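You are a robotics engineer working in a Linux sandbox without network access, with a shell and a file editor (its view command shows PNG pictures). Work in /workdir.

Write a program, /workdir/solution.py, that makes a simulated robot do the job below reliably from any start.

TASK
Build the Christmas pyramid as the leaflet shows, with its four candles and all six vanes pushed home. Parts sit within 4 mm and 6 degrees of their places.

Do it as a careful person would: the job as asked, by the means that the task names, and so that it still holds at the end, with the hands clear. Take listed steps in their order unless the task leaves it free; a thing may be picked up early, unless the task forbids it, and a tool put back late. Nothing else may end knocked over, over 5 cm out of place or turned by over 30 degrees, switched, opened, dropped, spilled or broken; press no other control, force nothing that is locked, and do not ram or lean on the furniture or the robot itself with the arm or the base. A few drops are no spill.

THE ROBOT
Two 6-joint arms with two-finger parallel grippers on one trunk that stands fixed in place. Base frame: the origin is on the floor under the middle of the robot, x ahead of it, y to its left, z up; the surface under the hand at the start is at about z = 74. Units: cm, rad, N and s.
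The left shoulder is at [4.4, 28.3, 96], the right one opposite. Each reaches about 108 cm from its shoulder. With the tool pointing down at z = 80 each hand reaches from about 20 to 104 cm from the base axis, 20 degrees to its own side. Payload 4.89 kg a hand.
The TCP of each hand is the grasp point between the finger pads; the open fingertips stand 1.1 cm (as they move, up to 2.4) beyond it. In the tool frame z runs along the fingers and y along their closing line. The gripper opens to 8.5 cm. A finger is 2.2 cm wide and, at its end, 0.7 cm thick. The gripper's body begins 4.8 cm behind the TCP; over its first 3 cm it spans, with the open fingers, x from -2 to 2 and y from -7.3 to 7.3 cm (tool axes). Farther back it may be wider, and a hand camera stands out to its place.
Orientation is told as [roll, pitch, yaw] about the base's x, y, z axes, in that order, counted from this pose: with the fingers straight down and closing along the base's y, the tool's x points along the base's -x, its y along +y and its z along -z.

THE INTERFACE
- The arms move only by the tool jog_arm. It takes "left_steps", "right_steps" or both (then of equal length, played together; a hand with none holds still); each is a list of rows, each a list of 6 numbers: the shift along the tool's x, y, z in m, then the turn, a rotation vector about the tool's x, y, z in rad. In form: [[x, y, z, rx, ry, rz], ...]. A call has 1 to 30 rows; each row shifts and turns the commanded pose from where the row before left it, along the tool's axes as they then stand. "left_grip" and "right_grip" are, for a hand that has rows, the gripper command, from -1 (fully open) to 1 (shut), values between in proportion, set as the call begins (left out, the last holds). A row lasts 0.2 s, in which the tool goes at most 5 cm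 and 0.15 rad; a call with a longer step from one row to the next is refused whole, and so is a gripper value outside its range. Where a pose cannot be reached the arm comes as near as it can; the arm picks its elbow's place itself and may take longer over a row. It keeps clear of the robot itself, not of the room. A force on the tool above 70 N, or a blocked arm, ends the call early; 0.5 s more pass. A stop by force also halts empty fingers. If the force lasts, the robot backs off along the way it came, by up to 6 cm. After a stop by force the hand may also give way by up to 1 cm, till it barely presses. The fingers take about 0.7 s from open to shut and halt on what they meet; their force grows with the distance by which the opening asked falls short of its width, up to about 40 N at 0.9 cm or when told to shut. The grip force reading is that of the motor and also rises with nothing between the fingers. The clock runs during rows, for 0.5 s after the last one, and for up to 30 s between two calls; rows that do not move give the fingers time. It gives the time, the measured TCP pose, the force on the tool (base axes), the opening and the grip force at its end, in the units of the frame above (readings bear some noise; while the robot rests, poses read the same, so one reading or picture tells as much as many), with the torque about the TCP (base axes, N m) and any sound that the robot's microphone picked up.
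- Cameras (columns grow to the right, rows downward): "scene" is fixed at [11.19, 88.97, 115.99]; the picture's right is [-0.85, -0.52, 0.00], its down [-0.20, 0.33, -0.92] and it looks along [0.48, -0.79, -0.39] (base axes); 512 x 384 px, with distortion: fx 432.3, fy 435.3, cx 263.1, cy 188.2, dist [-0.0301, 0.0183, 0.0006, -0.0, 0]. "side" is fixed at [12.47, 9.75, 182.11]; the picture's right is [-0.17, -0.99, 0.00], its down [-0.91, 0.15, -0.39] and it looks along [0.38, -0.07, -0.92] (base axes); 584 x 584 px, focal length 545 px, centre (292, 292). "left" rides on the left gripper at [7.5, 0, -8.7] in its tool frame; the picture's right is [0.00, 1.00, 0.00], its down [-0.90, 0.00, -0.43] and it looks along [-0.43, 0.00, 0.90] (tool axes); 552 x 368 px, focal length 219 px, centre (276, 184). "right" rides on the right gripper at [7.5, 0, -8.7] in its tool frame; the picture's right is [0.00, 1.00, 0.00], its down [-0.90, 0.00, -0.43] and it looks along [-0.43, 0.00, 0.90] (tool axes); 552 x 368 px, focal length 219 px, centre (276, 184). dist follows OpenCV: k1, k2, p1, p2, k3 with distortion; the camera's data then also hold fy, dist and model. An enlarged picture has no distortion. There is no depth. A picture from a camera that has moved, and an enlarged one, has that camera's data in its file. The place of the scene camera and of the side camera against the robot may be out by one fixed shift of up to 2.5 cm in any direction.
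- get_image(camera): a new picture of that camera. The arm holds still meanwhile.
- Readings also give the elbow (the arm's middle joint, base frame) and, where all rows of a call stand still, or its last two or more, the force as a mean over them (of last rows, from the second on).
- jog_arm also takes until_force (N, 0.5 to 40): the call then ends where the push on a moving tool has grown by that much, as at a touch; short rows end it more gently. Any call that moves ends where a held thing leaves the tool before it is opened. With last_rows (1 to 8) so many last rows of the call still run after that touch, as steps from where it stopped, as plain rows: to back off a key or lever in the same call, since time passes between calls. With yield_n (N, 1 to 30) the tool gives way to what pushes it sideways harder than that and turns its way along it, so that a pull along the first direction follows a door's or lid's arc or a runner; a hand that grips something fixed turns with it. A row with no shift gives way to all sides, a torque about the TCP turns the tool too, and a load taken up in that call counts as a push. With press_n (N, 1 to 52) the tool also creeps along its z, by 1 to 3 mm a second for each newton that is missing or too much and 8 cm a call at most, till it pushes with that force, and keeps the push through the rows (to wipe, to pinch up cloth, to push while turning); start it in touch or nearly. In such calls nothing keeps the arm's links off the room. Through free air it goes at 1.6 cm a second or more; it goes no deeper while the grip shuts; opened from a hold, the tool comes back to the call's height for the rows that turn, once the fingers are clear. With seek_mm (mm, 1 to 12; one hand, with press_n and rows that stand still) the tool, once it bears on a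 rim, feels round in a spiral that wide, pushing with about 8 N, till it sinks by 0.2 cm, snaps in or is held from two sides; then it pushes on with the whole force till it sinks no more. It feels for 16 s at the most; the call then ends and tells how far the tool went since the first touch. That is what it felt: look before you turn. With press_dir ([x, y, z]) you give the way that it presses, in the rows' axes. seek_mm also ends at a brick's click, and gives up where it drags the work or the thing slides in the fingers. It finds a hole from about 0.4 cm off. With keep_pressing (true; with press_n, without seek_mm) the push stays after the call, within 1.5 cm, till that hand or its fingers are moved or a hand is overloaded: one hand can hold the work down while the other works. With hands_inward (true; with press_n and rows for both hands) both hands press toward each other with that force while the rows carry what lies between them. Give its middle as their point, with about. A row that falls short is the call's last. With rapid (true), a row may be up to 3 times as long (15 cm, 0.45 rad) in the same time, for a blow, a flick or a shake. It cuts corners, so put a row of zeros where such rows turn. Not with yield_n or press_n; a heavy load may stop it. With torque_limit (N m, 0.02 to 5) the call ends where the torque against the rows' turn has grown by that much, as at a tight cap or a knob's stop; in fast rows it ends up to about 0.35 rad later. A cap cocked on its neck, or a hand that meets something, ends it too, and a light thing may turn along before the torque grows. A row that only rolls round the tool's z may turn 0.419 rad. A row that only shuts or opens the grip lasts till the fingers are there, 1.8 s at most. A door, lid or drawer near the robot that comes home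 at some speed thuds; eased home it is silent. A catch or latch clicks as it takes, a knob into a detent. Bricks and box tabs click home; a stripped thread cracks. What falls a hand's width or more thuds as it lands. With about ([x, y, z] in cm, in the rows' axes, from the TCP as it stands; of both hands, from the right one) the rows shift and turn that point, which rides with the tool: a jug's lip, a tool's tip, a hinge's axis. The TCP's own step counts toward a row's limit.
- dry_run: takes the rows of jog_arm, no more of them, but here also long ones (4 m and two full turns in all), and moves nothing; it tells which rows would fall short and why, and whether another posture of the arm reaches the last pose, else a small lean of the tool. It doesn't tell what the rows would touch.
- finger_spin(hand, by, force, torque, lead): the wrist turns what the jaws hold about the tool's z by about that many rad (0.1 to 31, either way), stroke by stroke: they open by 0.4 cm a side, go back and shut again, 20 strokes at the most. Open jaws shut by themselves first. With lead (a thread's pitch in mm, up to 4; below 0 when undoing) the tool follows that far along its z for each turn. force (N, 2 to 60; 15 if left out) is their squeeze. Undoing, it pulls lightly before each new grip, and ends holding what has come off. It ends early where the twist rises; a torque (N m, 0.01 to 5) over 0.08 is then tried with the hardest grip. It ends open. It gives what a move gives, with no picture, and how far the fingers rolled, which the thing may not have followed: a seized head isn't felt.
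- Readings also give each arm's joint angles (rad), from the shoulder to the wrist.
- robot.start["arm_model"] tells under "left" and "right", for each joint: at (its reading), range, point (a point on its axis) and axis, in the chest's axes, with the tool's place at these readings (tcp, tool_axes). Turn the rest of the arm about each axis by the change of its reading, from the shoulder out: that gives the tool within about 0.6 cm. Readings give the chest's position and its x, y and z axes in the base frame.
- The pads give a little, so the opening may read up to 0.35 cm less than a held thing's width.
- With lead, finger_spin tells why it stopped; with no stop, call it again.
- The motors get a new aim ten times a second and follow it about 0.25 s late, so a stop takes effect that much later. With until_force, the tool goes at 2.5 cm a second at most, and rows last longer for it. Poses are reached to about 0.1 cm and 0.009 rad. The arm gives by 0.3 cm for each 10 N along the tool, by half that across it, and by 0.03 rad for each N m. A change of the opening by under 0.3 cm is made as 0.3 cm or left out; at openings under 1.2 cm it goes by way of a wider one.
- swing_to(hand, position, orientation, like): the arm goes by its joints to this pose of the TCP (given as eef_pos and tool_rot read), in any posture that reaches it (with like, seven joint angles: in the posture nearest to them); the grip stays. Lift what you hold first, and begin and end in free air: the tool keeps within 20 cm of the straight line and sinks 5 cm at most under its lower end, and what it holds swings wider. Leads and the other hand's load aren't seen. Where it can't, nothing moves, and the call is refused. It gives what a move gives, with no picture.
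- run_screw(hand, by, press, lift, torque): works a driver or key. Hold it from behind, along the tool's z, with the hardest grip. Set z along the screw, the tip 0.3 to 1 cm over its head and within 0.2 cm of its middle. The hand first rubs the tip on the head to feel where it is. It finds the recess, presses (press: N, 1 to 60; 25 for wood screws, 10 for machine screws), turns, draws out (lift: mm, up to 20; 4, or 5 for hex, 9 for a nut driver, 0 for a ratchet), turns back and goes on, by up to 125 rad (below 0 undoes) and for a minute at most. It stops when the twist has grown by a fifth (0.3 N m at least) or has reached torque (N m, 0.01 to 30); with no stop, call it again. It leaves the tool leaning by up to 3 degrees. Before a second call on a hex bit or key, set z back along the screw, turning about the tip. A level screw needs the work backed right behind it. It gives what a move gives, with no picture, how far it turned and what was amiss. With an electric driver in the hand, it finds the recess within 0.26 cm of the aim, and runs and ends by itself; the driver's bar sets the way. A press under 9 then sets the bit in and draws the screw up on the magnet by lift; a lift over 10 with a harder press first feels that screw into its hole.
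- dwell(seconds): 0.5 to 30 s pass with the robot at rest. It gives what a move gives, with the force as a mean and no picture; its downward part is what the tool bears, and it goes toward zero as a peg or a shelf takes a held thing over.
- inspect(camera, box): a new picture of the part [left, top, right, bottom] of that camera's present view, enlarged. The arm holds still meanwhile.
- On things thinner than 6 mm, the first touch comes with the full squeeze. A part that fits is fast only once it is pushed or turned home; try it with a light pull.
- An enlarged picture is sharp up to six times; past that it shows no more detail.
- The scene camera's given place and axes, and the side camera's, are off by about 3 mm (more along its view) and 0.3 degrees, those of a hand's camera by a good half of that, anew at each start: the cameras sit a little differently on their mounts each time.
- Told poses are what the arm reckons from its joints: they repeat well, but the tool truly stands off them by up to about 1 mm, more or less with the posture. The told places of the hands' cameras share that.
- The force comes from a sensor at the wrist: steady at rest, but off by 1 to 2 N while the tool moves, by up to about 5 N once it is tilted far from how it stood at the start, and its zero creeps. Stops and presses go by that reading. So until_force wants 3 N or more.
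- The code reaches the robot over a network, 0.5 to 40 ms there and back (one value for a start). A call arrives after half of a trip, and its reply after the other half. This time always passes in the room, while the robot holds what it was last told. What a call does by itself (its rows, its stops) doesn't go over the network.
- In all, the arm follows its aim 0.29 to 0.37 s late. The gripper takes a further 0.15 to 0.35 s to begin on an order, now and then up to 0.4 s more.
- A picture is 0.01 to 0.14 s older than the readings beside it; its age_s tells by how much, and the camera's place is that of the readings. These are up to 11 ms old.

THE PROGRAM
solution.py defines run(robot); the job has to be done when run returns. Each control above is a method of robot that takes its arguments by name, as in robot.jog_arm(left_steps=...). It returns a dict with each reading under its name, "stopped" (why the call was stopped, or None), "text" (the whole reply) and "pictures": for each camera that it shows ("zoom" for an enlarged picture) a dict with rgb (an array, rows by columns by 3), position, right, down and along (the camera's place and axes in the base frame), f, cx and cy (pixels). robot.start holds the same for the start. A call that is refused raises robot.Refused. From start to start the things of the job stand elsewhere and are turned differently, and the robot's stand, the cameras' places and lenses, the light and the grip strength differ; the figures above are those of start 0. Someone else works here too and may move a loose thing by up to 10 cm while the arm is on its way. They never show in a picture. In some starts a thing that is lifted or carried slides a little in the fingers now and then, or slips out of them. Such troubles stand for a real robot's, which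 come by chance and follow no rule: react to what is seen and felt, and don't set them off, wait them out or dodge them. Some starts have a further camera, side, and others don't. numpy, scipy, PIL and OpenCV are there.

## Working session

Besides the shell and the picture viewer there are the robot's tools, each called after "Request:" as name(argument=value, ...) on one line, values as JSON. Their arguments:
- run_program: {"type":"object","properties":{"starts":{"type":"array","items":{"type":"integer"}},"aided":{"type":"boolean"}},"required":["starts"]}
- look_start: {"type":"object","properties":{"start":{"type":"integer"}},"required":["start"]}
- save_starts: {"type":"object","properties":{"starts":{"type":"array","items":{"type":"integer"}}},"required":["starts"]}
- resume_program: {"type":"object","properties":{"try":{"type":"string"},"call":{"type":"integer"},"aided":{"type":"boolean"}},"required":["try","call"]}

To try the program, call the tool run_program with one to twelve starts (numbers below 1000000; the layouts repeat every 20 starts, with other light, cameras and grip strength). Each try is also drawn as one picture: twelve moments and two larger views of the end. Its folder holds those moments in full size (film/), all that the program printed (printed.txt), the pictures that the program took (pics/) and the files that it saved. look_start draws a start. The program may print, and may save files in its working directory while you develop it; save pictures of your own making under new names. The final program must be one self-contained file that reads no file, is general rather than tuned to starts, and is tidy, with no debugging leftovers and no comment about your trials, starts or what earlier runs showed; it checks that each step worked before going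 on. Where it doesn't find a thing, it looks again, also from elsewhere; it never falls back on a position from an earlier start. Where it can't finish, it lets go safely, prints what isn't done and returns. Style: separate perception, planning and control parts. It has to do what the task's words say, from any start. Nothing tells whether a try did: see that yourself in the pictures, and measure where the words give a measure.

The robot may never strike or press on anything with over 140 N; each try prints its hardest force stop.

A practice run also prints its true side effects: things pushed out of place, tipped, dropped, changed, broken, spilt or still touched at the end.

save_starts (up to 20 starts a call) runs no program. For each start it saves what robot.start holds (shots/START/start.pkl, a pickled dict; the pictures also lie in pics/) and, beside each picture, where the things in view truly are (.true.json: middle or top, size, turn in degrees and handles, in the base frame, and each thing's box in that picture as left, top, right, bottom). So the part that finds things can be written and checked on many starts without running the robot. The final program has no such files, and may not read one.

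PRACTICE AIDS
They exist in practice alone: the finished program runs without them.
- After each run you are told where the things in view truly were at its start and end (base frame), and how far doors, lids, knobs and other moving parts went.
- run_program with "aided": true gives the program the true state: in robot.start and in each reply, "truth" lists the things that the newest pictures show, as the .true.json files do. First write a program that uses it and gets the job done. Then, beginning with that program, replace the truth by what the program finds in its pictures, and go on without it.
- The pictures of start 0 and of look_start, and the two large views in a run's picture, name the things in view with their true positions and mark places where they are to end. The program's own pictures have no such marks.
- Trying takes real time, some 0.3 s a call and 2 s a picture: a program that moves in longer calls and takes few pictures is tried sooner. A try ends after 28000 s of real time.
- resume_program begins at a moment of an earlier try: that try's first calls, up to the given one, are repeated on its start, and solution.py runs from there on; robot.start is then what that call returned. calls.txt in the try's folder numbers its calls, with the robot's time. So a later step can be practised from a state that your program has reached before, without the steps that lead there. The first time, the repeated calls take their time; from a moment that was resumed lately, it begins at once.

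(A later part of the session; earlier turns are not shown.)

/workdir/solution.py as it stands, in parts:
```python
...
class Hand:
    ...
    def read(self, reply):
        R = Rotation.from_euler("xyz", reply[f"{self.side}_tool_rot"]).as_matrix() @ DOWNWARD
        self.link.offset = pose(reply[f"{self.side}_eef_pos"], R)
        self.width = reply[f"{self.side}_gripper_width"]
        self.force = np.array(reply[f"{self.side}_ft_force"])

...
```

Request:
run_program(starts=[730,751,772,793,814,835,856,877,898,919])

```text
start 730: the program ran to its end; ended at 1069 s after 595 calls; force stops 0; side effects: none; picture: runs/051_start730/film.png
truly, at the start (base frame, cm): pyramid base middle [64.6, 5.5, 75.7], turned -77.0 degrees; pyramid turntable middle [79.5, 55.1, 82.1], turned -7.0 degrees; turned pillar middle [76.6, 35.6, 81.3], turned -177.0 degrees; turned pillar middle [76.9, 29.1, 81.3], turned -177.0 degrees; thin candle middle [63.1, 46.9, 78.3], turned -177.0 degrees; thin candle middle [63.4, 40.7, 78.3], turned -177.0 degrees; thin candle middle [63.7, 34.5, 78.3], turned -177.0 degrees; thin candle middle [64.0, 28.3, 78.3], turned -177.0 degrees; cross beam middle [51.5, 38.7, 74.6], turned -58.0 degrees; rotor hub middle [50.8, -17.2, 77.5], turned -123.0 degrees; rotor vane middle [60.0, -17.4, 78.0], turned 79.0 degrees; rotor vane middle [67.0, -18.8, 78.0], turned 79.0 degrees; rotor vane middle [74.1, -20.2, 78.0], turned 79.0 degrees; rotor vane middle [57.6, -29.1, 78.0], turned -101.0 degrees; rotor vane middle [64.7, -30.6, 78.0], turned -101.0 degrees; rotor vane middle [71.7, -32.0, 78.0], turned -101.0 degrees
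truly, at the end (base frame, cm): pyramid base middle [64.7, 5.5, 75.7], turned -77.0 degrees; pyramid turntable middle [64.7, 5.5, 84.2], turned -45.0 degrees; turned pillar middle [66.4, -1.8, 82.5], turned 134.0 degrees; turned pillar middle [63.0, 12.8, 82.5], turned 180.0 degrees; thin candle middle [72.6, 1.2, 79.5], turned -3.0 degrees; thin candle middle [59.4, -1.8, 79.5], turned 156.0 degrees; thin candle middle [70.0, 12.9, 79.5], turned 146.0 degrees; thin candle middle [56.7, 9.9, 79.5], turned -134.0 degrees; cross beam middle [64.7, 5.5, 88.1], turned -77.0 degrees; rotor hub middle [64.7, 5.5, 92.9], turned -104.0 degrees; rotor vane middle [60.0, 10.2, 93.7], turned 135.0 degrees; rotor vane middle [63.2, -0.9, 93.7], turned -102.0 degrees; rotor vane middle [71.0, 7.4, 93.7], turned 16.0 degrees; rotor vane middle [69.5, 1.0, 93.7], turned -43.0 degrees; rotor vane middle [66.4, 11.9, 93.7], turned 75.0 degrees; rotor vane middle [58.4, 3.7, 93.7], turned -164.0 degrees
The pyramid is built.

start 751: the program ran to its end; ended at 1167 s after 632 calls; force stops 0; side effects: none; picture: runs/051_start751/film.png
truly, at the start (base frame, cm): pyramid base middle [42.3, -3.6, 75.7], turned -86.0 degrees; pyramid turntable middle [63.6, 29.6, 82.4], turned 6.0 degrees; turned pillar middle [47.9, 24.6, 81.3], turned 180.0 degrees; turned pillar middle [47.8, 18.1, 81.3], turned 180.0 degrees; thin candle middle [34.9, 36.7, 78.3], turned 180.0 degrees; thin candle middle [34.9, 30.5, 78.3], turned 180.0 degrees; thin candle middle [34.9, 24.3, 78.3], turned 180.0 degrees; thin candle middle [34.8, 18.1, 78.3], turned 180.0 degrees; cross beam middle [26.8, 14.2, 74.6], turned -89.0 degrees; rotor hub middle [58.1, -29.0, 76.7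], turned -102.0 degrees; rotor vane middle [33.7, -28.1, 78.0], turned 74.0 degrees; rotor vane middle [40.7, -30.1, 78.0], turned 74.0 degrees; rotor vane middle [47.6, -32.1, 78.0], turned 74.0 degrees; rotor vane middle [30.4, -39.6, 78.0], turned -106.0 degrees; rotor vane middle [37.3, -41.6, 78.0], turned -106.0 degrees; rotor vane middle [44.2, -43.6, 78.0], turned -106.0 degrees
truly, at the end (base frame, cm): pyramid base middle [42.4, -3.6, 75.7], turned -86.0 degrees; pyramid turntable middle [42.4, -3.5, 84.2], turned -38.0 degrees; turned pillar middle [42.9, -11.1, 82.5], turned 136.0 degrees; turned pillar middle [41.9, 3.9, 82.5], turned 177.0 degrees; thin candle middle [49.6, -9.1, 79.5], turned 141.0 degrees; thin candle middle [36.0, -10.0, 79.5], turned 149.0 degrees; thin candle middle [48.8, 2.9, 79.5], turned 146.0 degrees; thin candle middle [35.3, 1.9, 79.5], turned -161.0 degrees; cross beam middle [42.4, -3.5, 88.1], turned -87.0 degrees; rotor hub middle [42.4, -3.6, 92.9], turned -67.0 degrees; rotor vane middle [38.5, -8.8, 93.7], turned -127.0 degrees; rotor vane middle [49.0, -4.5, 93.7], turned -9.0 degrees; rotor vane middle [44.9, -9.7, 93.7], turned -68.0 degrees; rotor vane middle [46.5, 1.7, 93.7], turned 52.0 degrees; rotor vane middle [39.9, 2.5, 93.7], turned 112.0 degrees; rotor vane middle [35.9, -2.7, 93.7], turned 173.0 degrees
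Setback: the hub is not where it was.
Setback: the fingers missed the vane.
The pyramid is built.

start 772: the program ran to its end; ended at 1049 s after 612 calls; force stops 0; side effects: none; picture: runs/051_start772/film.png
truly, at the start (base frame, cm): pyramid base middle [64.2, 4.2, 75.7], turned -165.0 degrees; pyramid turntable middle [83.2, 44.1, 82.1], turned -160.0 degrees; turned pillar middle [72.0, 33.2, 81.3], turned 171.0 degrees; turned pillar middle [71.0, 26.8, 81.3], turned 171.0 degrees; thin candle middle [60.9, 47.1, 78.3], turned 171.0 degrees; thin candle middle [60.0, 40.9, 78.3], turned 171.0 degrees; thin candle middle [59.1, 34.8, 78.3], turned 171.0 degrees; thin candle middle [58.1, 28.7, 78.3], turned 171.0 degrees; cross beam middle [55.7, 57.5, 74.6], turned 173.0 degrees; rotor hub middle [83.1, -32.8, 76.7], turned -164.0 degrees; rotor vane middle [59.1, -17.8, 78.0], turned 90.0 degrees; rotor vane middle [66.3, -17.8, 78.0], turned 90.0 degrees; rotor vane middle [73.5, -17.8, 78.0], turned 90.0 degrees; rotor vane middle [59.0, -29.8, 78.0], turned -90.0 degrees; rotor vane middle [66.2, -29.8, 78.0], turned -90.0 degrees; rotor vane middle [73.4, -29.8, 78.0], turned -90.0 degrees
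truly, at the end (base frame, cm): pyramid base middle [64.2, 4.2, 75.7], turned -165.0 degrees; pyramid turntable middle [64.2, 4.2, 84.2], turned 171.0 degrees; turned pillar middle [71.5, 6.1, 82.5], turned 154.0 degrees; turned pillar middle [57.0, 2.2, 82.5], turned 120.0 degrees; thin candle middle [68.3, 12.3, 79.5], turned 78.0 degrees; thin candle middle [71.8, -0.8, 79.5], turned -120.0 degrees; thin candle middle [56.7, 9.2, 79.5], turned 71.0 degrees; thin candle middle [60.2, -3.9, 79.5], turned 147.0 degrees; cross beam middle [64.2, 4.2, 88.1], turned -165.0 degrees; rotor hub middle [64.2, 4.2, 92.9], turned -134.0 degrees; rotor vane middle [70.6, 2.6, 93.7], turned -14.0 degrees; rotor vane middle [57.8, 5.8, 93.7], turned 166.0 degrees; rotor vane middle [68.9, 8.9, 93.7], turned 46.0 degrees; rotor vane middle [59.7, -0.5, 93.7], turned -134.0 degrees; rotor vane middle [65.9, -2.2, 93.7], turned -76.0 degrees; rotor vane middle [62.4, 10.6, 93.7], turned 107.0 degrees
The pyramid is built.

start 793: the program ran to its end; ended at 1056 s after 610 calls; force stops 0; side effects: none; picture: runs/051_start793/film.png
truly, at the start (base frame, cm): pyramid base middle [68.9, 6.5, 75.7], turned -174.0 degrees; pyramid turntable middle [71.7, 43.3, 83.0], turned 176.0 degrees; turned pillar middle [73.4, 32.7, 81.3], turned 176.0 degrees; turned pillar middle [73.0, 26.2, 81.3], turned 176.0 degrees; thin candle middle [61.3, 45.5, 78.3], turned 176.0 degrees; thin candle middle [60.9, 39.3, 78.3], turned 176.0 degrees; thin candle middle [60.4, 33.2, 78.3], turned 176.0 degrees; thin candle middle [60.0, 27.0, 78.3], turned 176.0 degrees; cross beam middle [51.6, 32.3, 74.6], turned -82.0 degrees; rotor hub middle [51.3, -30.6, 76.7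], turned -96.0 degrees; rotor vane middle [59.5, -14.0, 78.0], turned 90.0 degrees; rotor vane middle [66.7, -14.0, 78.0], turned 90.0 degrees; rotor vane middle [73.9, -14.0, 78.0], turned 90.0 degrees; rotor vane middle [59.5, -26.0, 78.0], turned -90.0 degrees; rotor vane middle [66.7, -26.0, 78.0], turned -90.0 degrees; rotor vane middle [73.9, -26.0, 78.0], turned -90.0 degrees
truly, at the end (base frame, cm): pyramid base middle [68.9, 6.5, 75.7], turned -174.0 degrees; pyramid turntable middle [68.9, 6.5, 84.2], turned 135.0 degrees; turned pillar middle [76.4, 7.2, 82.5], turned 149.0 degrees; turned pillar middle [61.4, 5.7, 82.5], turned 115.0 degrees; thin candle middle [74.3, 13.8, 79.5], turned 70.0 degrees; thin candle middle [75.6, 0.3, 79.5], turned -126.0 degrees; thin candle middle [62.2, 12.6, 79.5], turned -158.0 degrees; thin candle middle [63.6, -0.9, 79.5], turned 141.0 degrees; cross beam middle [68.9, 6.5, 88.1], turned 6.0 degrees; rotor hub middle [68.9, 6.5, 92.9], turned -69.0 degrees; rotor vane middle [62.4, 7.5, 93.7], turned 170.0 degrees; rotor vane middle [75.4, 5.4, 93.7], turned -9.0 degrees; rotor vane middle [64.8, 1.3, 93.6], turned -129.0 degrees; rotor vane middle [73.1, 11.6, 93.8], turned 51.0 degrees; rotor vane middle [71.3, 0.3, 93.7], turned -69.0 degrees; rotor vane middle [66.4, 12.5, 93.7], turned 113.0 degrees
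The pyramid is built.

start 814: the program ran to its end; ended at 1101 s after 602 calls; force stops 0; side effects: none; picture: runs/051_start814/film.png
truly, at the start (base frame, cm): pyramid base middle [40.4, 2.1, 75.7], turned -89.0 degrees; pyramid turntable middle [51.8, 45.3, 82.3], turned 73.0 degrees; turned pillar middle [51.8, 26.3, 81.3], turned 173.0 degrees; turned pillar middle [50.9, 19.9, 81.3], turned 173.0 degrees; thin candle middle [40.4, 39.9, 78.3], turned 173.0 degrees; thin candle middle [39.6, 33.8, 78.3], turned 173.0 degrees; thin candle middle [38.8, 27.6, 78.3], turned 173.0 degrees; thin candle middle [38.0, 21.5, 78.3], turned 173.0 degrees; cross beam middle [25.2, 26.6, 74.6], turned -83.0 degrees; rotor hub middle [33.1, -24.5, 77.5], turned -177.0 degrees; rotor vane middle [40.0, -18.1, 78.0], turned 93.0 degrees; rotor vane middle [47.2, -17.7, 78.0], turned 93.0 degrees; rotor vane middle [54.4, -17.3, 78.0], turned 93.0 degrees; rotor vane middle [40.7, -30.1, 78.0], turned -87.0 degrees; rotor vane middle [47.8, -29.7, 78.0], turned -87.0 degrees; rotor vane middle [55.0, -29.3, 78.0], turned -87.0 degrees
truly, at the end (base frame, cm): pyramid base middle [40.4, 2.1, 75.7], turned -89.0 degrees; pyramid turntable middle [40.4, 2.1, 84.2], turned 7.0 degrees; turned pillar middle [40.3, 9.5, 82.5], turned 120.0 degrees; turned pillar middle [40.5, -5.4, 82.5], turned -71.0 degrees; thin candle middle [33.5, 7.9, 79.5], turned 154.0 degrees; thin candle middle [47.1, 8.2, 79.5], turned 115.0 degrees; thin candle middle [33.7, -4.0, 79.5], turned -178.0 degrees; thin candle middle [47.3, -3.9, 79.5], turned 38.0 degrees; cross beam middle [40.4, 2.1, 88.1], turned -89.0 degrees; rotor hub middle [40.4, 2.1, 92.9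], turned -151.0 degrees; rotor vane middle [34.6, -1.0, 93.7], turned -153.0 degrees; rotor vane middle [40.5, 8.6, 93.7], turned 89.0 degrees; rotor vane middle [46.0, -1.5, 93.7], turned -33.0 degrees; rotor vane middle [40.1, -4.5, 93.7], turned -93.0 degrees; rotor vane middle [34.7, 5.4, 93.7], turned 150.0 degrees; rotor vane middle [46.1, 5.4, 93.7], turned 31.0 degrees
The pyramid is built.

start 835: the program ran to its end; ended at 1109 s after 604 calls; force stops 0; side effects: none; picture: runs/051_start835/film.png
truly, at the start (base frame, cm): pyramid base middle [42.7, -0.5, 75.7], turned -89.0 degrees; pyramid turntable middle [61.3, 38.0, 82.2], turned 27.0 degrees; turned pillar middle [55.3, 26.9, 81.3], turned -177.0 degrees; turned pillar middle [55.7, 20.4, 81.3], turned -177.0 degrees; thin candle middle [41.7, 38.2, 78.3], turned -177.0 degrees; thin candle middle [42.1, 32.0, 78.3], turned -177.0 degrees; thin candle middle [42.4, 25.8, 78.3], turned -177.0 degrees; thin candle middle [42.7, 19.6, 78.3], turned -177.0 degrees; cross beam middle [26.9, 39.4, 74.6], turned 82.0 degrees; rotor hub middle [24.5, -18.1, 76.7], turned -158.0 degrees; rotor vane middle [32.1, -22.3, 78.0], turned 87.0 degrees; rotor vane middle [39.2, -22.7, 78.0], turned 87.0 degrees; rotor vane middle [46.4, -23.1, 78.0], turned 87.0 degrees; rotor vane middle [31.4, -34.2, 78.0], turned -93.0 degrees; rotor vane middle [38.5, -34.6, 78.0], turned -93.0 degrees; rotor vane middle [45.7, -35.1, 78.0], turned -93.0 degrees
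truly, at the end (base frame, cm): pyramid base middle [42.7, -0.5, 75.7], turned -89.0 degrees; pyramid turntable middle [42.7, -0.5, 84.2], turned -7.0 degrees; turned pillar middle [42.8, -8.0, 82.5], turned 127.0 degrees; turned pillar middle [42.6, 7.0, 82.5], turned 164.0 degrees; thin candle middle [49.6, -6.4, 79.5], turned -140.0 degrees; thin candle middle [36.0, -6.6, 79.5], turned 149.0 degrees; thin candle middle [49.5, 5.6, 79.5], turned 137.0 degrees; thin candle middle [35.8, 5.3, 79.5], turned -145.0 degrees; cross beam middle [42.7, -0.5, 88.1], turned 91.0 degrees; rotor hub middle [42.7, -0.5, 92.9], turned -145.0 degrees; rotor vane middle [37.3, -4.3, 93.7], turned -144.0 degrees; rotor vane middle [48.1, 3.2, 93.7], turned 35.0 degrees; rotor vane middle [42.3, 6.1, 93.7], turned 93.0 degrees; rotor vane middle [36.8, 2.4, 93.7], turned 154.0 degrees; rotor vane middle [43.2, -7.1, 93.7], turned -86.0 degrees; rotor vane middle [48.7, -3.3, 93.7], turned -25.0 degrees
The pyramid is built.

start 856: the program ran to its end; ended at 1040 s after 603 calls; force stops 0; side effects: none; picture: runs/051_start856/film.png
truly, at the start (base frame, cm): pyramid base middle [50.3, 6.6, 75.7], turned -172.0 degrees; pyramid turntable middle [62.6, 53.2, 82.1], turned -139.0 degrees; turned pillar middle [68.0, 32.7, 81.3], turned -174.0 degrees; turned pillar middle [68.7, 26.3, 81.3], turned -174.0 degrees; thin candle middle [53.7, 43.2, 78.3], turned -174.0 degrees; thin candle middle [54.4, 37.0, 78.3], turned -174.0 degrees; thin candle middle [55.1, 30.9, 78.3], turned -174.0 degrees; thin candle middle [55.8, 24.7, 78.3], turned -174.0 degrees; cross beam middle [42.0, 40.8, 74.6], turned 94.0 degrees; rotor hub middle [45.7, -21.2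, 77.5], turned 169.0 degrees; rotor vane middle [53.9, -16.6, 78.0], turned 79.0 degrees; rotor vane middle [61.0, -18.0, 78.0], turned 79.0 degrees; rotor vane middle [68.1, -19.3, 78.0], turned 79.0 degrees; rotor vane middle [51.7, -28.4, 78.0], turned -101.0 degrees; rotor vane middle [58.8, -29.7, 78.0], turned -101.0 degrees; rotor vane middle [65.9, -31.1, 78.0], turned -101.0 degrees
truly, at the end (base frame, cm): pyramid base middle [50.3, 6.5, 75.7], turned -172.0 degrees; pyramid turntable middle [50.3, 6.6, 84.2], turned 157.0 degrees; turned pillar middle [57.7, 7.6, 82.5], turned 157.0 degrees; turned pillar middle [42.9, 5.5, 82.5], turned -148.0 degrees; thin candle middle [55.3, 14.1, 79.5], turned 88.0 degrees; thin candle middle [57.2, 0.6, 79.5], turned -114.0 degrees; thin candle middle [43.5, 12.5, 79.5], turned 133.0 degrees; thin candle middle [45.3, -1.0, 79.5], turned 157.0 degrees; cross beam middle [50.3, 6.6, 88.1], turned 8.0 degrees; rotor hub middle [50.3, 6.6, 92.9], turned -170.0 degrees; rotor vane middle [56.8, 7.8, 93.7], turned 11.0 degrees; rotor vane middle [52.6, 12.7, 93.7], turned 70.0 degrees; rotor vane middle [46.1, 11.6, 93.7], turned 130.0 degrees; rotor vane middle [43.8, 5.6, 93.7], turned -173.0 degrees; rotor vane middle [47.8, 0.4, 93.7], turned -113.0 degrees; rotor vane middle [54.5, 1.4, 93.7], turned -51.0 degrees
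The pyramid is built.

start 877: the program ran to its end; ended at 1093 s after 628 calls; force stops 0; side effects: none; picture: runs/051_start877/film.png
truly, at the start (base frame, cm): pyramid base middle [44.5, 4.7, 75.7], turned -91.0 degrees; pyramid turntable middle [39.8, 55.2, 82.4], turned 10.0 degrees; turned pillar middle [53.5, 28.5, 81.3], turned 180.0 degrees; turned pillar middle [53.5, 22.0, 81.3], turned 180.0 degrees; thin candle middle [40.5, 40.5, 78.3], turned 180.0 degrees; thin candle middle [40.5, 34.3, 78.3], turned 180.0 degrees; thin candle middle [40.5, 28.1, 78.3], turned 180.0 degrees; thin candle middle [40.5, 21.9, 78.3], turned 180.0 degrees; cross beam middle [31.0, 31.1, 74.6], turned -98.0 degrees; rotor hub middle [37.2, -25.2, 77.5], turned 155.0 degrees; rotor vane middle [46.2, -22.8, 78.0], turned 65.0 degrees; rotor vane middle [52.8, -25.9, 78.0], turned 65.0 degrees; rotor vane middle [59.3, -28.9, 78.0], turned 65.0 degrees; rotor vane middle [41.2, -33.7, 78.0], turned -115.0 degrees; rotor vane middle [47.7, -36.7, 78.0], turned -115.0 degrees; rotor vane middle [54.3, -39.8, 78.0], turned -115.0 degrees
truly, at the end (base frame, cm): pyramid base middle [44.5, 4.7, 75.7], turned -91.0 degrees; pyramid turntable middle [44.5, 4.7, 84.2], turned -71.0 degrees; turned pillar middle [44.7, 12.2, 82.5], turned 118.0 degrees; turned pillar middle [44.4, -2.8, 82.5], turned 173.0 degrees; thin candle middle [37.8, 10.8, 79.5], turned 163.0 degrees; thin candle middle [51.4, 10.6, 79.5], turned 132.0 degrees; thin candle middle [37.7, -1.2, 79.5], turned 144.0 degrees; thin candle middle [51.2, -1.4, 79.5], turned 38.0 degrees; cross beam middle [44.5, 4.7, 88.1], turned -91.0 degrees; rotor hub middle [44.5,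 4.7, 92.9], turned -170.0 degrees; rotor vane middle [46.6, 11.0, 93.7], turned 72.0 degrees; rotor vane middle [42.2, -1.5, 93.7], turned -110.0 degrees; rotor vane middle [51.0, 5.8, 93.7], turned 10.0 degrees; rotor vane middle [40.2, 9.7, 93.6], turned 131.0 degrees; rotor vane middle [48.7, -0.4, 93.8], turned -50.0 degrees; rotor vane middle [38.0, 3.5, 93.7], turned -170.0 degrees
Setback: the beam is not where it was.
The pyramid is built.

start 898: the program ran to its end; ended at 1137 s after 634 calls; force stops 0; side effects: none; picture: runs/051_start898/film.png
truly, at the start (base frame, cm): pyramid base middle [45.8, 2.6, 75.7], turned 80.0 degrees; pyramid turntable middle [46.4, 51.1, 82.1], turned 162.0 degrees; turned pillar middle [45.8, 30.5, 81.3], turned -176.0 degrees; turned pillar middle [46.2, 24.0, 81.3], turned -176.0 degrees; thin candle middle [32.0, 41.6, 78.3], turned -176.0 degrees; thin candle middle [32.4, 35.4, 78.3], turned -176.0 degrees; thin candle middle [32.8, 29.2, 78.3], turned -176.0 degrees; thin candle middle [33.2, 23.0, 78.3], turned -176.0 degrees; cross beam middle [24.0, 33.3, 74.6], turned 104.0 degrees; rotor hub middle [25.2, -28.6, 77.5], turned -170.0 degrees; rotor vane middle [31.2, -21.4, 78.0], turned 100.0 degrees; rotor vane middle [38.3, -20.1, 78.0], turned 100.0 degrees; rotor vane middle [45.4, -18.8, 78.0], turned 100.0 degrees; rotor vane middle [33.4, -33.2, 78.0], turned -80.0 degrees; rotor vane middle [40.5, -31.9, 78.0], turned -80.0 degrees; rotor vane middle [47.6, -30.6, 78.0], turned -80.0 degrees
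truly, at the end (base frame, cm): pyramid base middle [45.8, 2.6, 75.7], turned 80.0 degrees; pyramid turntable middle [45.8, 2.6, 84.2], turned 99.0 degrees; turned pillar middle [47.2, 9.9, 82.5], turned 102.0 degrees; turned pillar middle [44.5, -4.8, 82.5], turned -89.0 degrees; thin candle middle [40.2, 9.7, 79.5], turned 9.0 degrees; thin candle middle [53.6, 7.3, 79.5], turned -158.0 degrees; thin candle middle [38.0, -2.1, 79.5], turned -176.0 degrees; thin candle middle [51.4, -4.6, 79.5], turned 178.0 degrees; cross beam middle [45.8, 2.6, 88.1], turned 79.0 degrees; rotor hub middle [45.8, 2.6, 92.9], turned -162.0 degrees; rotor vane middle [52.1, 4.7, 93.7], turned 19.0 degrees; rotor vane middle [40.8, 6.9, 93.7], turned 140.0 degrees; rotor vane middle [46.9, 9.1, 93.7], turned 81.0 degrees; rotor vane middle [39.5, 0.6, 93.7], turned -163.0 degrees; rotor vane middle [44.5, -3.9, 93.7], turned -102.0 degrees; rotor vane middle [50.7, -1.8, 93.7], turned -42.0 degrees
The pyramid is built.

start 919: the program ran to its end; ended at 1088 s after 625 calls; force stops 0; side effects: none; picture: runs/051_start919/film.png
truly, at the start (base frame, cm): pyramid base middle [49.0, 4.2, 75.7], turned -89.0 degrees; pyramid turntable middle [75.7, 43.1, 82.1], turned 115.0 degrees; turned pillar middle [66.6, 28.2, 81.3], turned 177.0 degrees; turned pillar middle [66.3, 21.7, 81.3], turned 177.0 degrees; thin candle middle [54.3, 40.8, 78.3], turned 177.0 degrees; thin candle middle [53.9, 34.6, 78.3], turned 177.0 degrees; thin candle middle [53.6, 28.5, 78.3], turned 177.0 degrees; thin candle middle [53.3, 22.3, 78.3], turned 177.0 degrees; cross beam middle [39.3, 31.8, 74.6], turned -104.0 degrees; rotor hub middle [37.4, -19.6, 77.5],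 turned 159.0 degrees; rotor vane middle [46.2, -16.6, 78.0], turned 69.0 degrees; rotor vane middle [53.0, -19.2, 78.0], turned 69.0 degrees; rotor vane middle [59.7, -21.8, 78.0], turned 69.0 degrees; rotor vane middle [41.9, -27.8, 78.0], turned -111.0 degrees; rotor vane middle [48.6, -30.4, 78.0], turned -111.0 degrees; rotor vane middle [55.3, -33.0, 78.0], turned -111.0 degrees
truly, at the end (base frame, cm): pyramid base middle [49.0, 4.2, 75.7], turned -89.0 degrees; pyramid turntable middle [49.0, 4.2, 84.2], turned 69.0 degrees; turned pillar middle [48.9, 11.7, 82.5], turned 120.0 degrees; turned pillar middle [49.2, -3.3, 82.5], turned 164.0 degrees; thin candle middle [42.1, 10.0, 79.5], turned 150.0 degrees; thin candle middle [55.7, 10.3, 79.5], turned 130.0 degrees; thin candle middle [42.4, -2.0, 79.5], turned 147.0 degrees; thin candle middle [56.0, -1.6, 79.5], turned 34.0 degrees; cross beam middle [49.0, 4.2, 88.1], turned 91.0 degrees; rotor hub middle [49.0, 4.2, 92.9], turned 173.0 degrees; rotor vane middle [51.5, -1.9, 93.7], turned -68.0 degrees; rotor vane middle [55.5, 3.3, 93.7], turned -7.0 degrees; rotor vane middle [53.0, 9.4, 93.7], turned 53.0 degrees; rotor vane middle [46.4, 10.2, 93.7], turned 114.0 degrees; rotor vane middle [42.5, 5.0, 93.7], turned 173.0 degrees; rotor vane middle [45.1, -1.1, 93.6], turned -127.0 degrees
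The pyramid is built.
```

```bash
cd /workdir && md5sum solution.py runs/051_start919/solution.py runs/050_start520/solution.py && wc -l solution.py && grep -n -i "trial\|debug\|truth\|pickle\|aided\|earlier run\|start [0-9]" solution.py; python - <<'E'
import ast,re
s=open('solution.py').read(); t=ast.parse(s)
names=[n.name for n in ast.walk(t) if isinstance(n,(ast.FunctionDef,ast.ClassDef))]+[x.id for n in t.body if isinstance(n,ast.Assign) for g in n.targets for x in ast.walk(g) if isinstance(x,ast.Name)]
print('unused:',[n for n in set(names) if len(re.findall(r'\b'+n+r'\b',s))<2])
E
grep -h Setback runs/05[01]_*/printed.txt | sort | uniq -c
```

```text
459dca72cf7ef3d9a0a6e5d739f8cde9  solution.py
459dca72cf7ef3d9a0a6e5d739f8cde9  runs/051_start919/solution.py
459dca72cf7ef3d9a0a6e5d739f8cde9  runs/050_start520/solution.py
2190 solution.py
unused: ['__len__', 'run']
      1 Setback: the beam is not where it was.
      1 Setback: the candle is not home.
      1 Setback: the fingers missed the vane.
      3 Setback: the hub is not where it was.
      1 Setback: the hub needs another grip.
      1 Setback: the pillar slipped out of the fingers.
```

View /workdir/runs/051_start751/film.png

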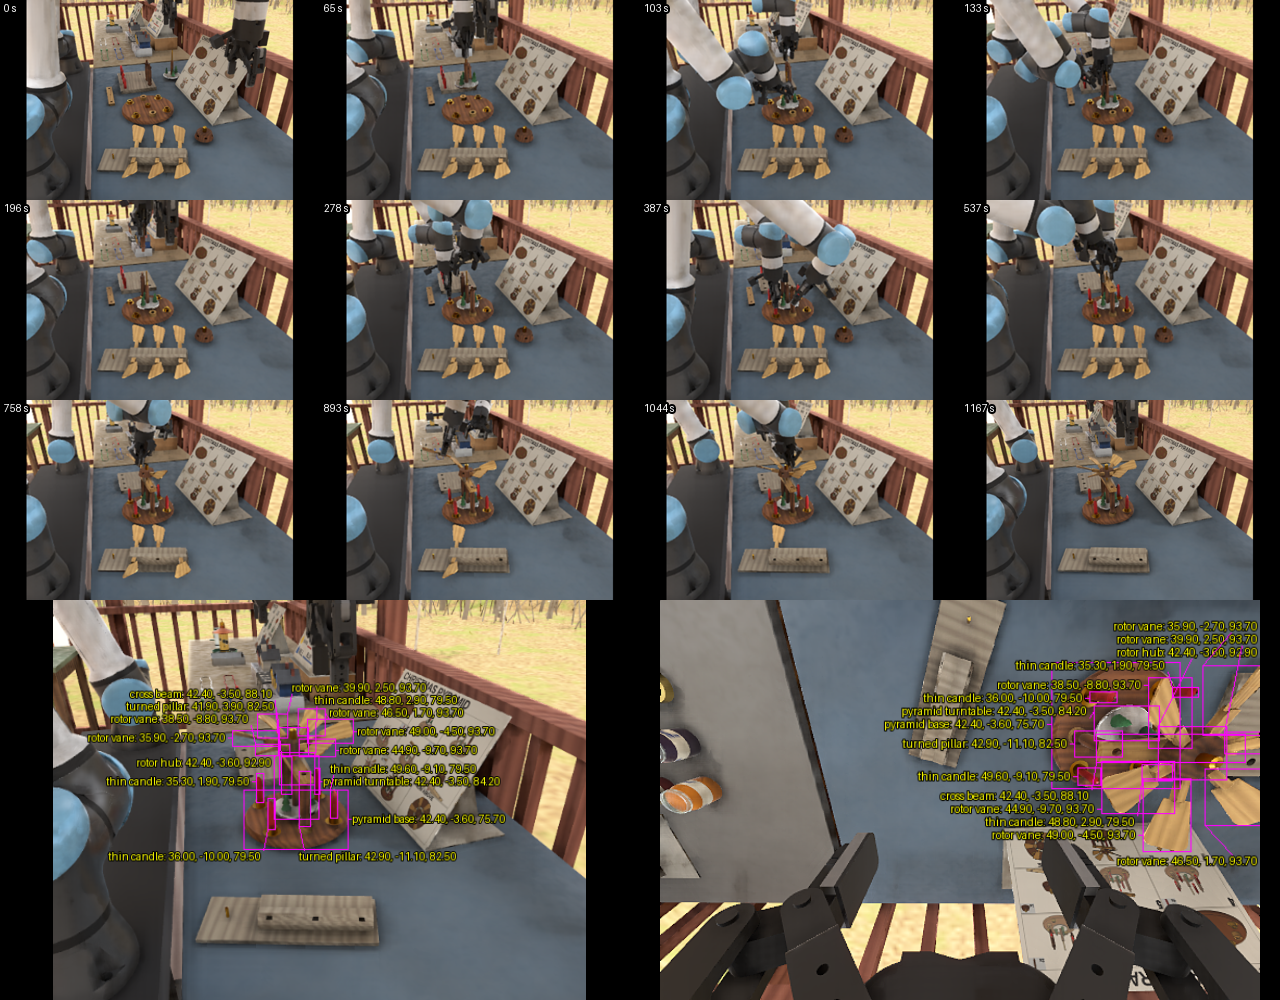

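```bash
cd /workdir && md5sum solution.py bak/final_050.py && wc -l solution.py && python3 -c "import ast;ast.parse(open('solution.py').read());print('parses')" && grep -nE "open\(|pickle|truth|np\.load|imread|imwrite|\.save\(" solution.py | head; ls -d runs/050_* runs/051_* | wc -l; for d in runs/050_* runs/051_*; do echo "$d: $(tail -n 1 $d/printed.txt)"; done
```

```text
459dca72cf7ef3d9a0a6e5d739f8cde9  solution.py
459dca72cf7ef3d9a0a6e5d739f8cde9  bak/final_050.py
2190 solution.py
parses
20
runs/050_start520: The pyramid is built.
runs/050_start541: The pyramid is built.
runs/050_start562: The pyramid is built.
runs/050_start583: The pyramid is built.
runs/050_start604: The pyramid is built.
runs/050_start625: The pyramid is built.
runs/050_start646: The pyramid is built.
runs/050_start667: The pyramid is built.
runs/050_start688: The pyramid is built.
runs/050_start709: The pyramid is built.
runs/051_start730: The pyramid is built.
runs/051_start751: The pyramid is built.
runs/051_start772: The pyramid is built.
runs/051_start793: The pyramid is built.
runs/051_start814: The pyramid is built.
runs/051_start835: The pyramid is built.
runs/051_start856: The pyramid is built.
runs/051_start877: The pyramid is built.
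runs/051_start898: The pyramid is built.
runs/051_start919: The pyramid is built.
```

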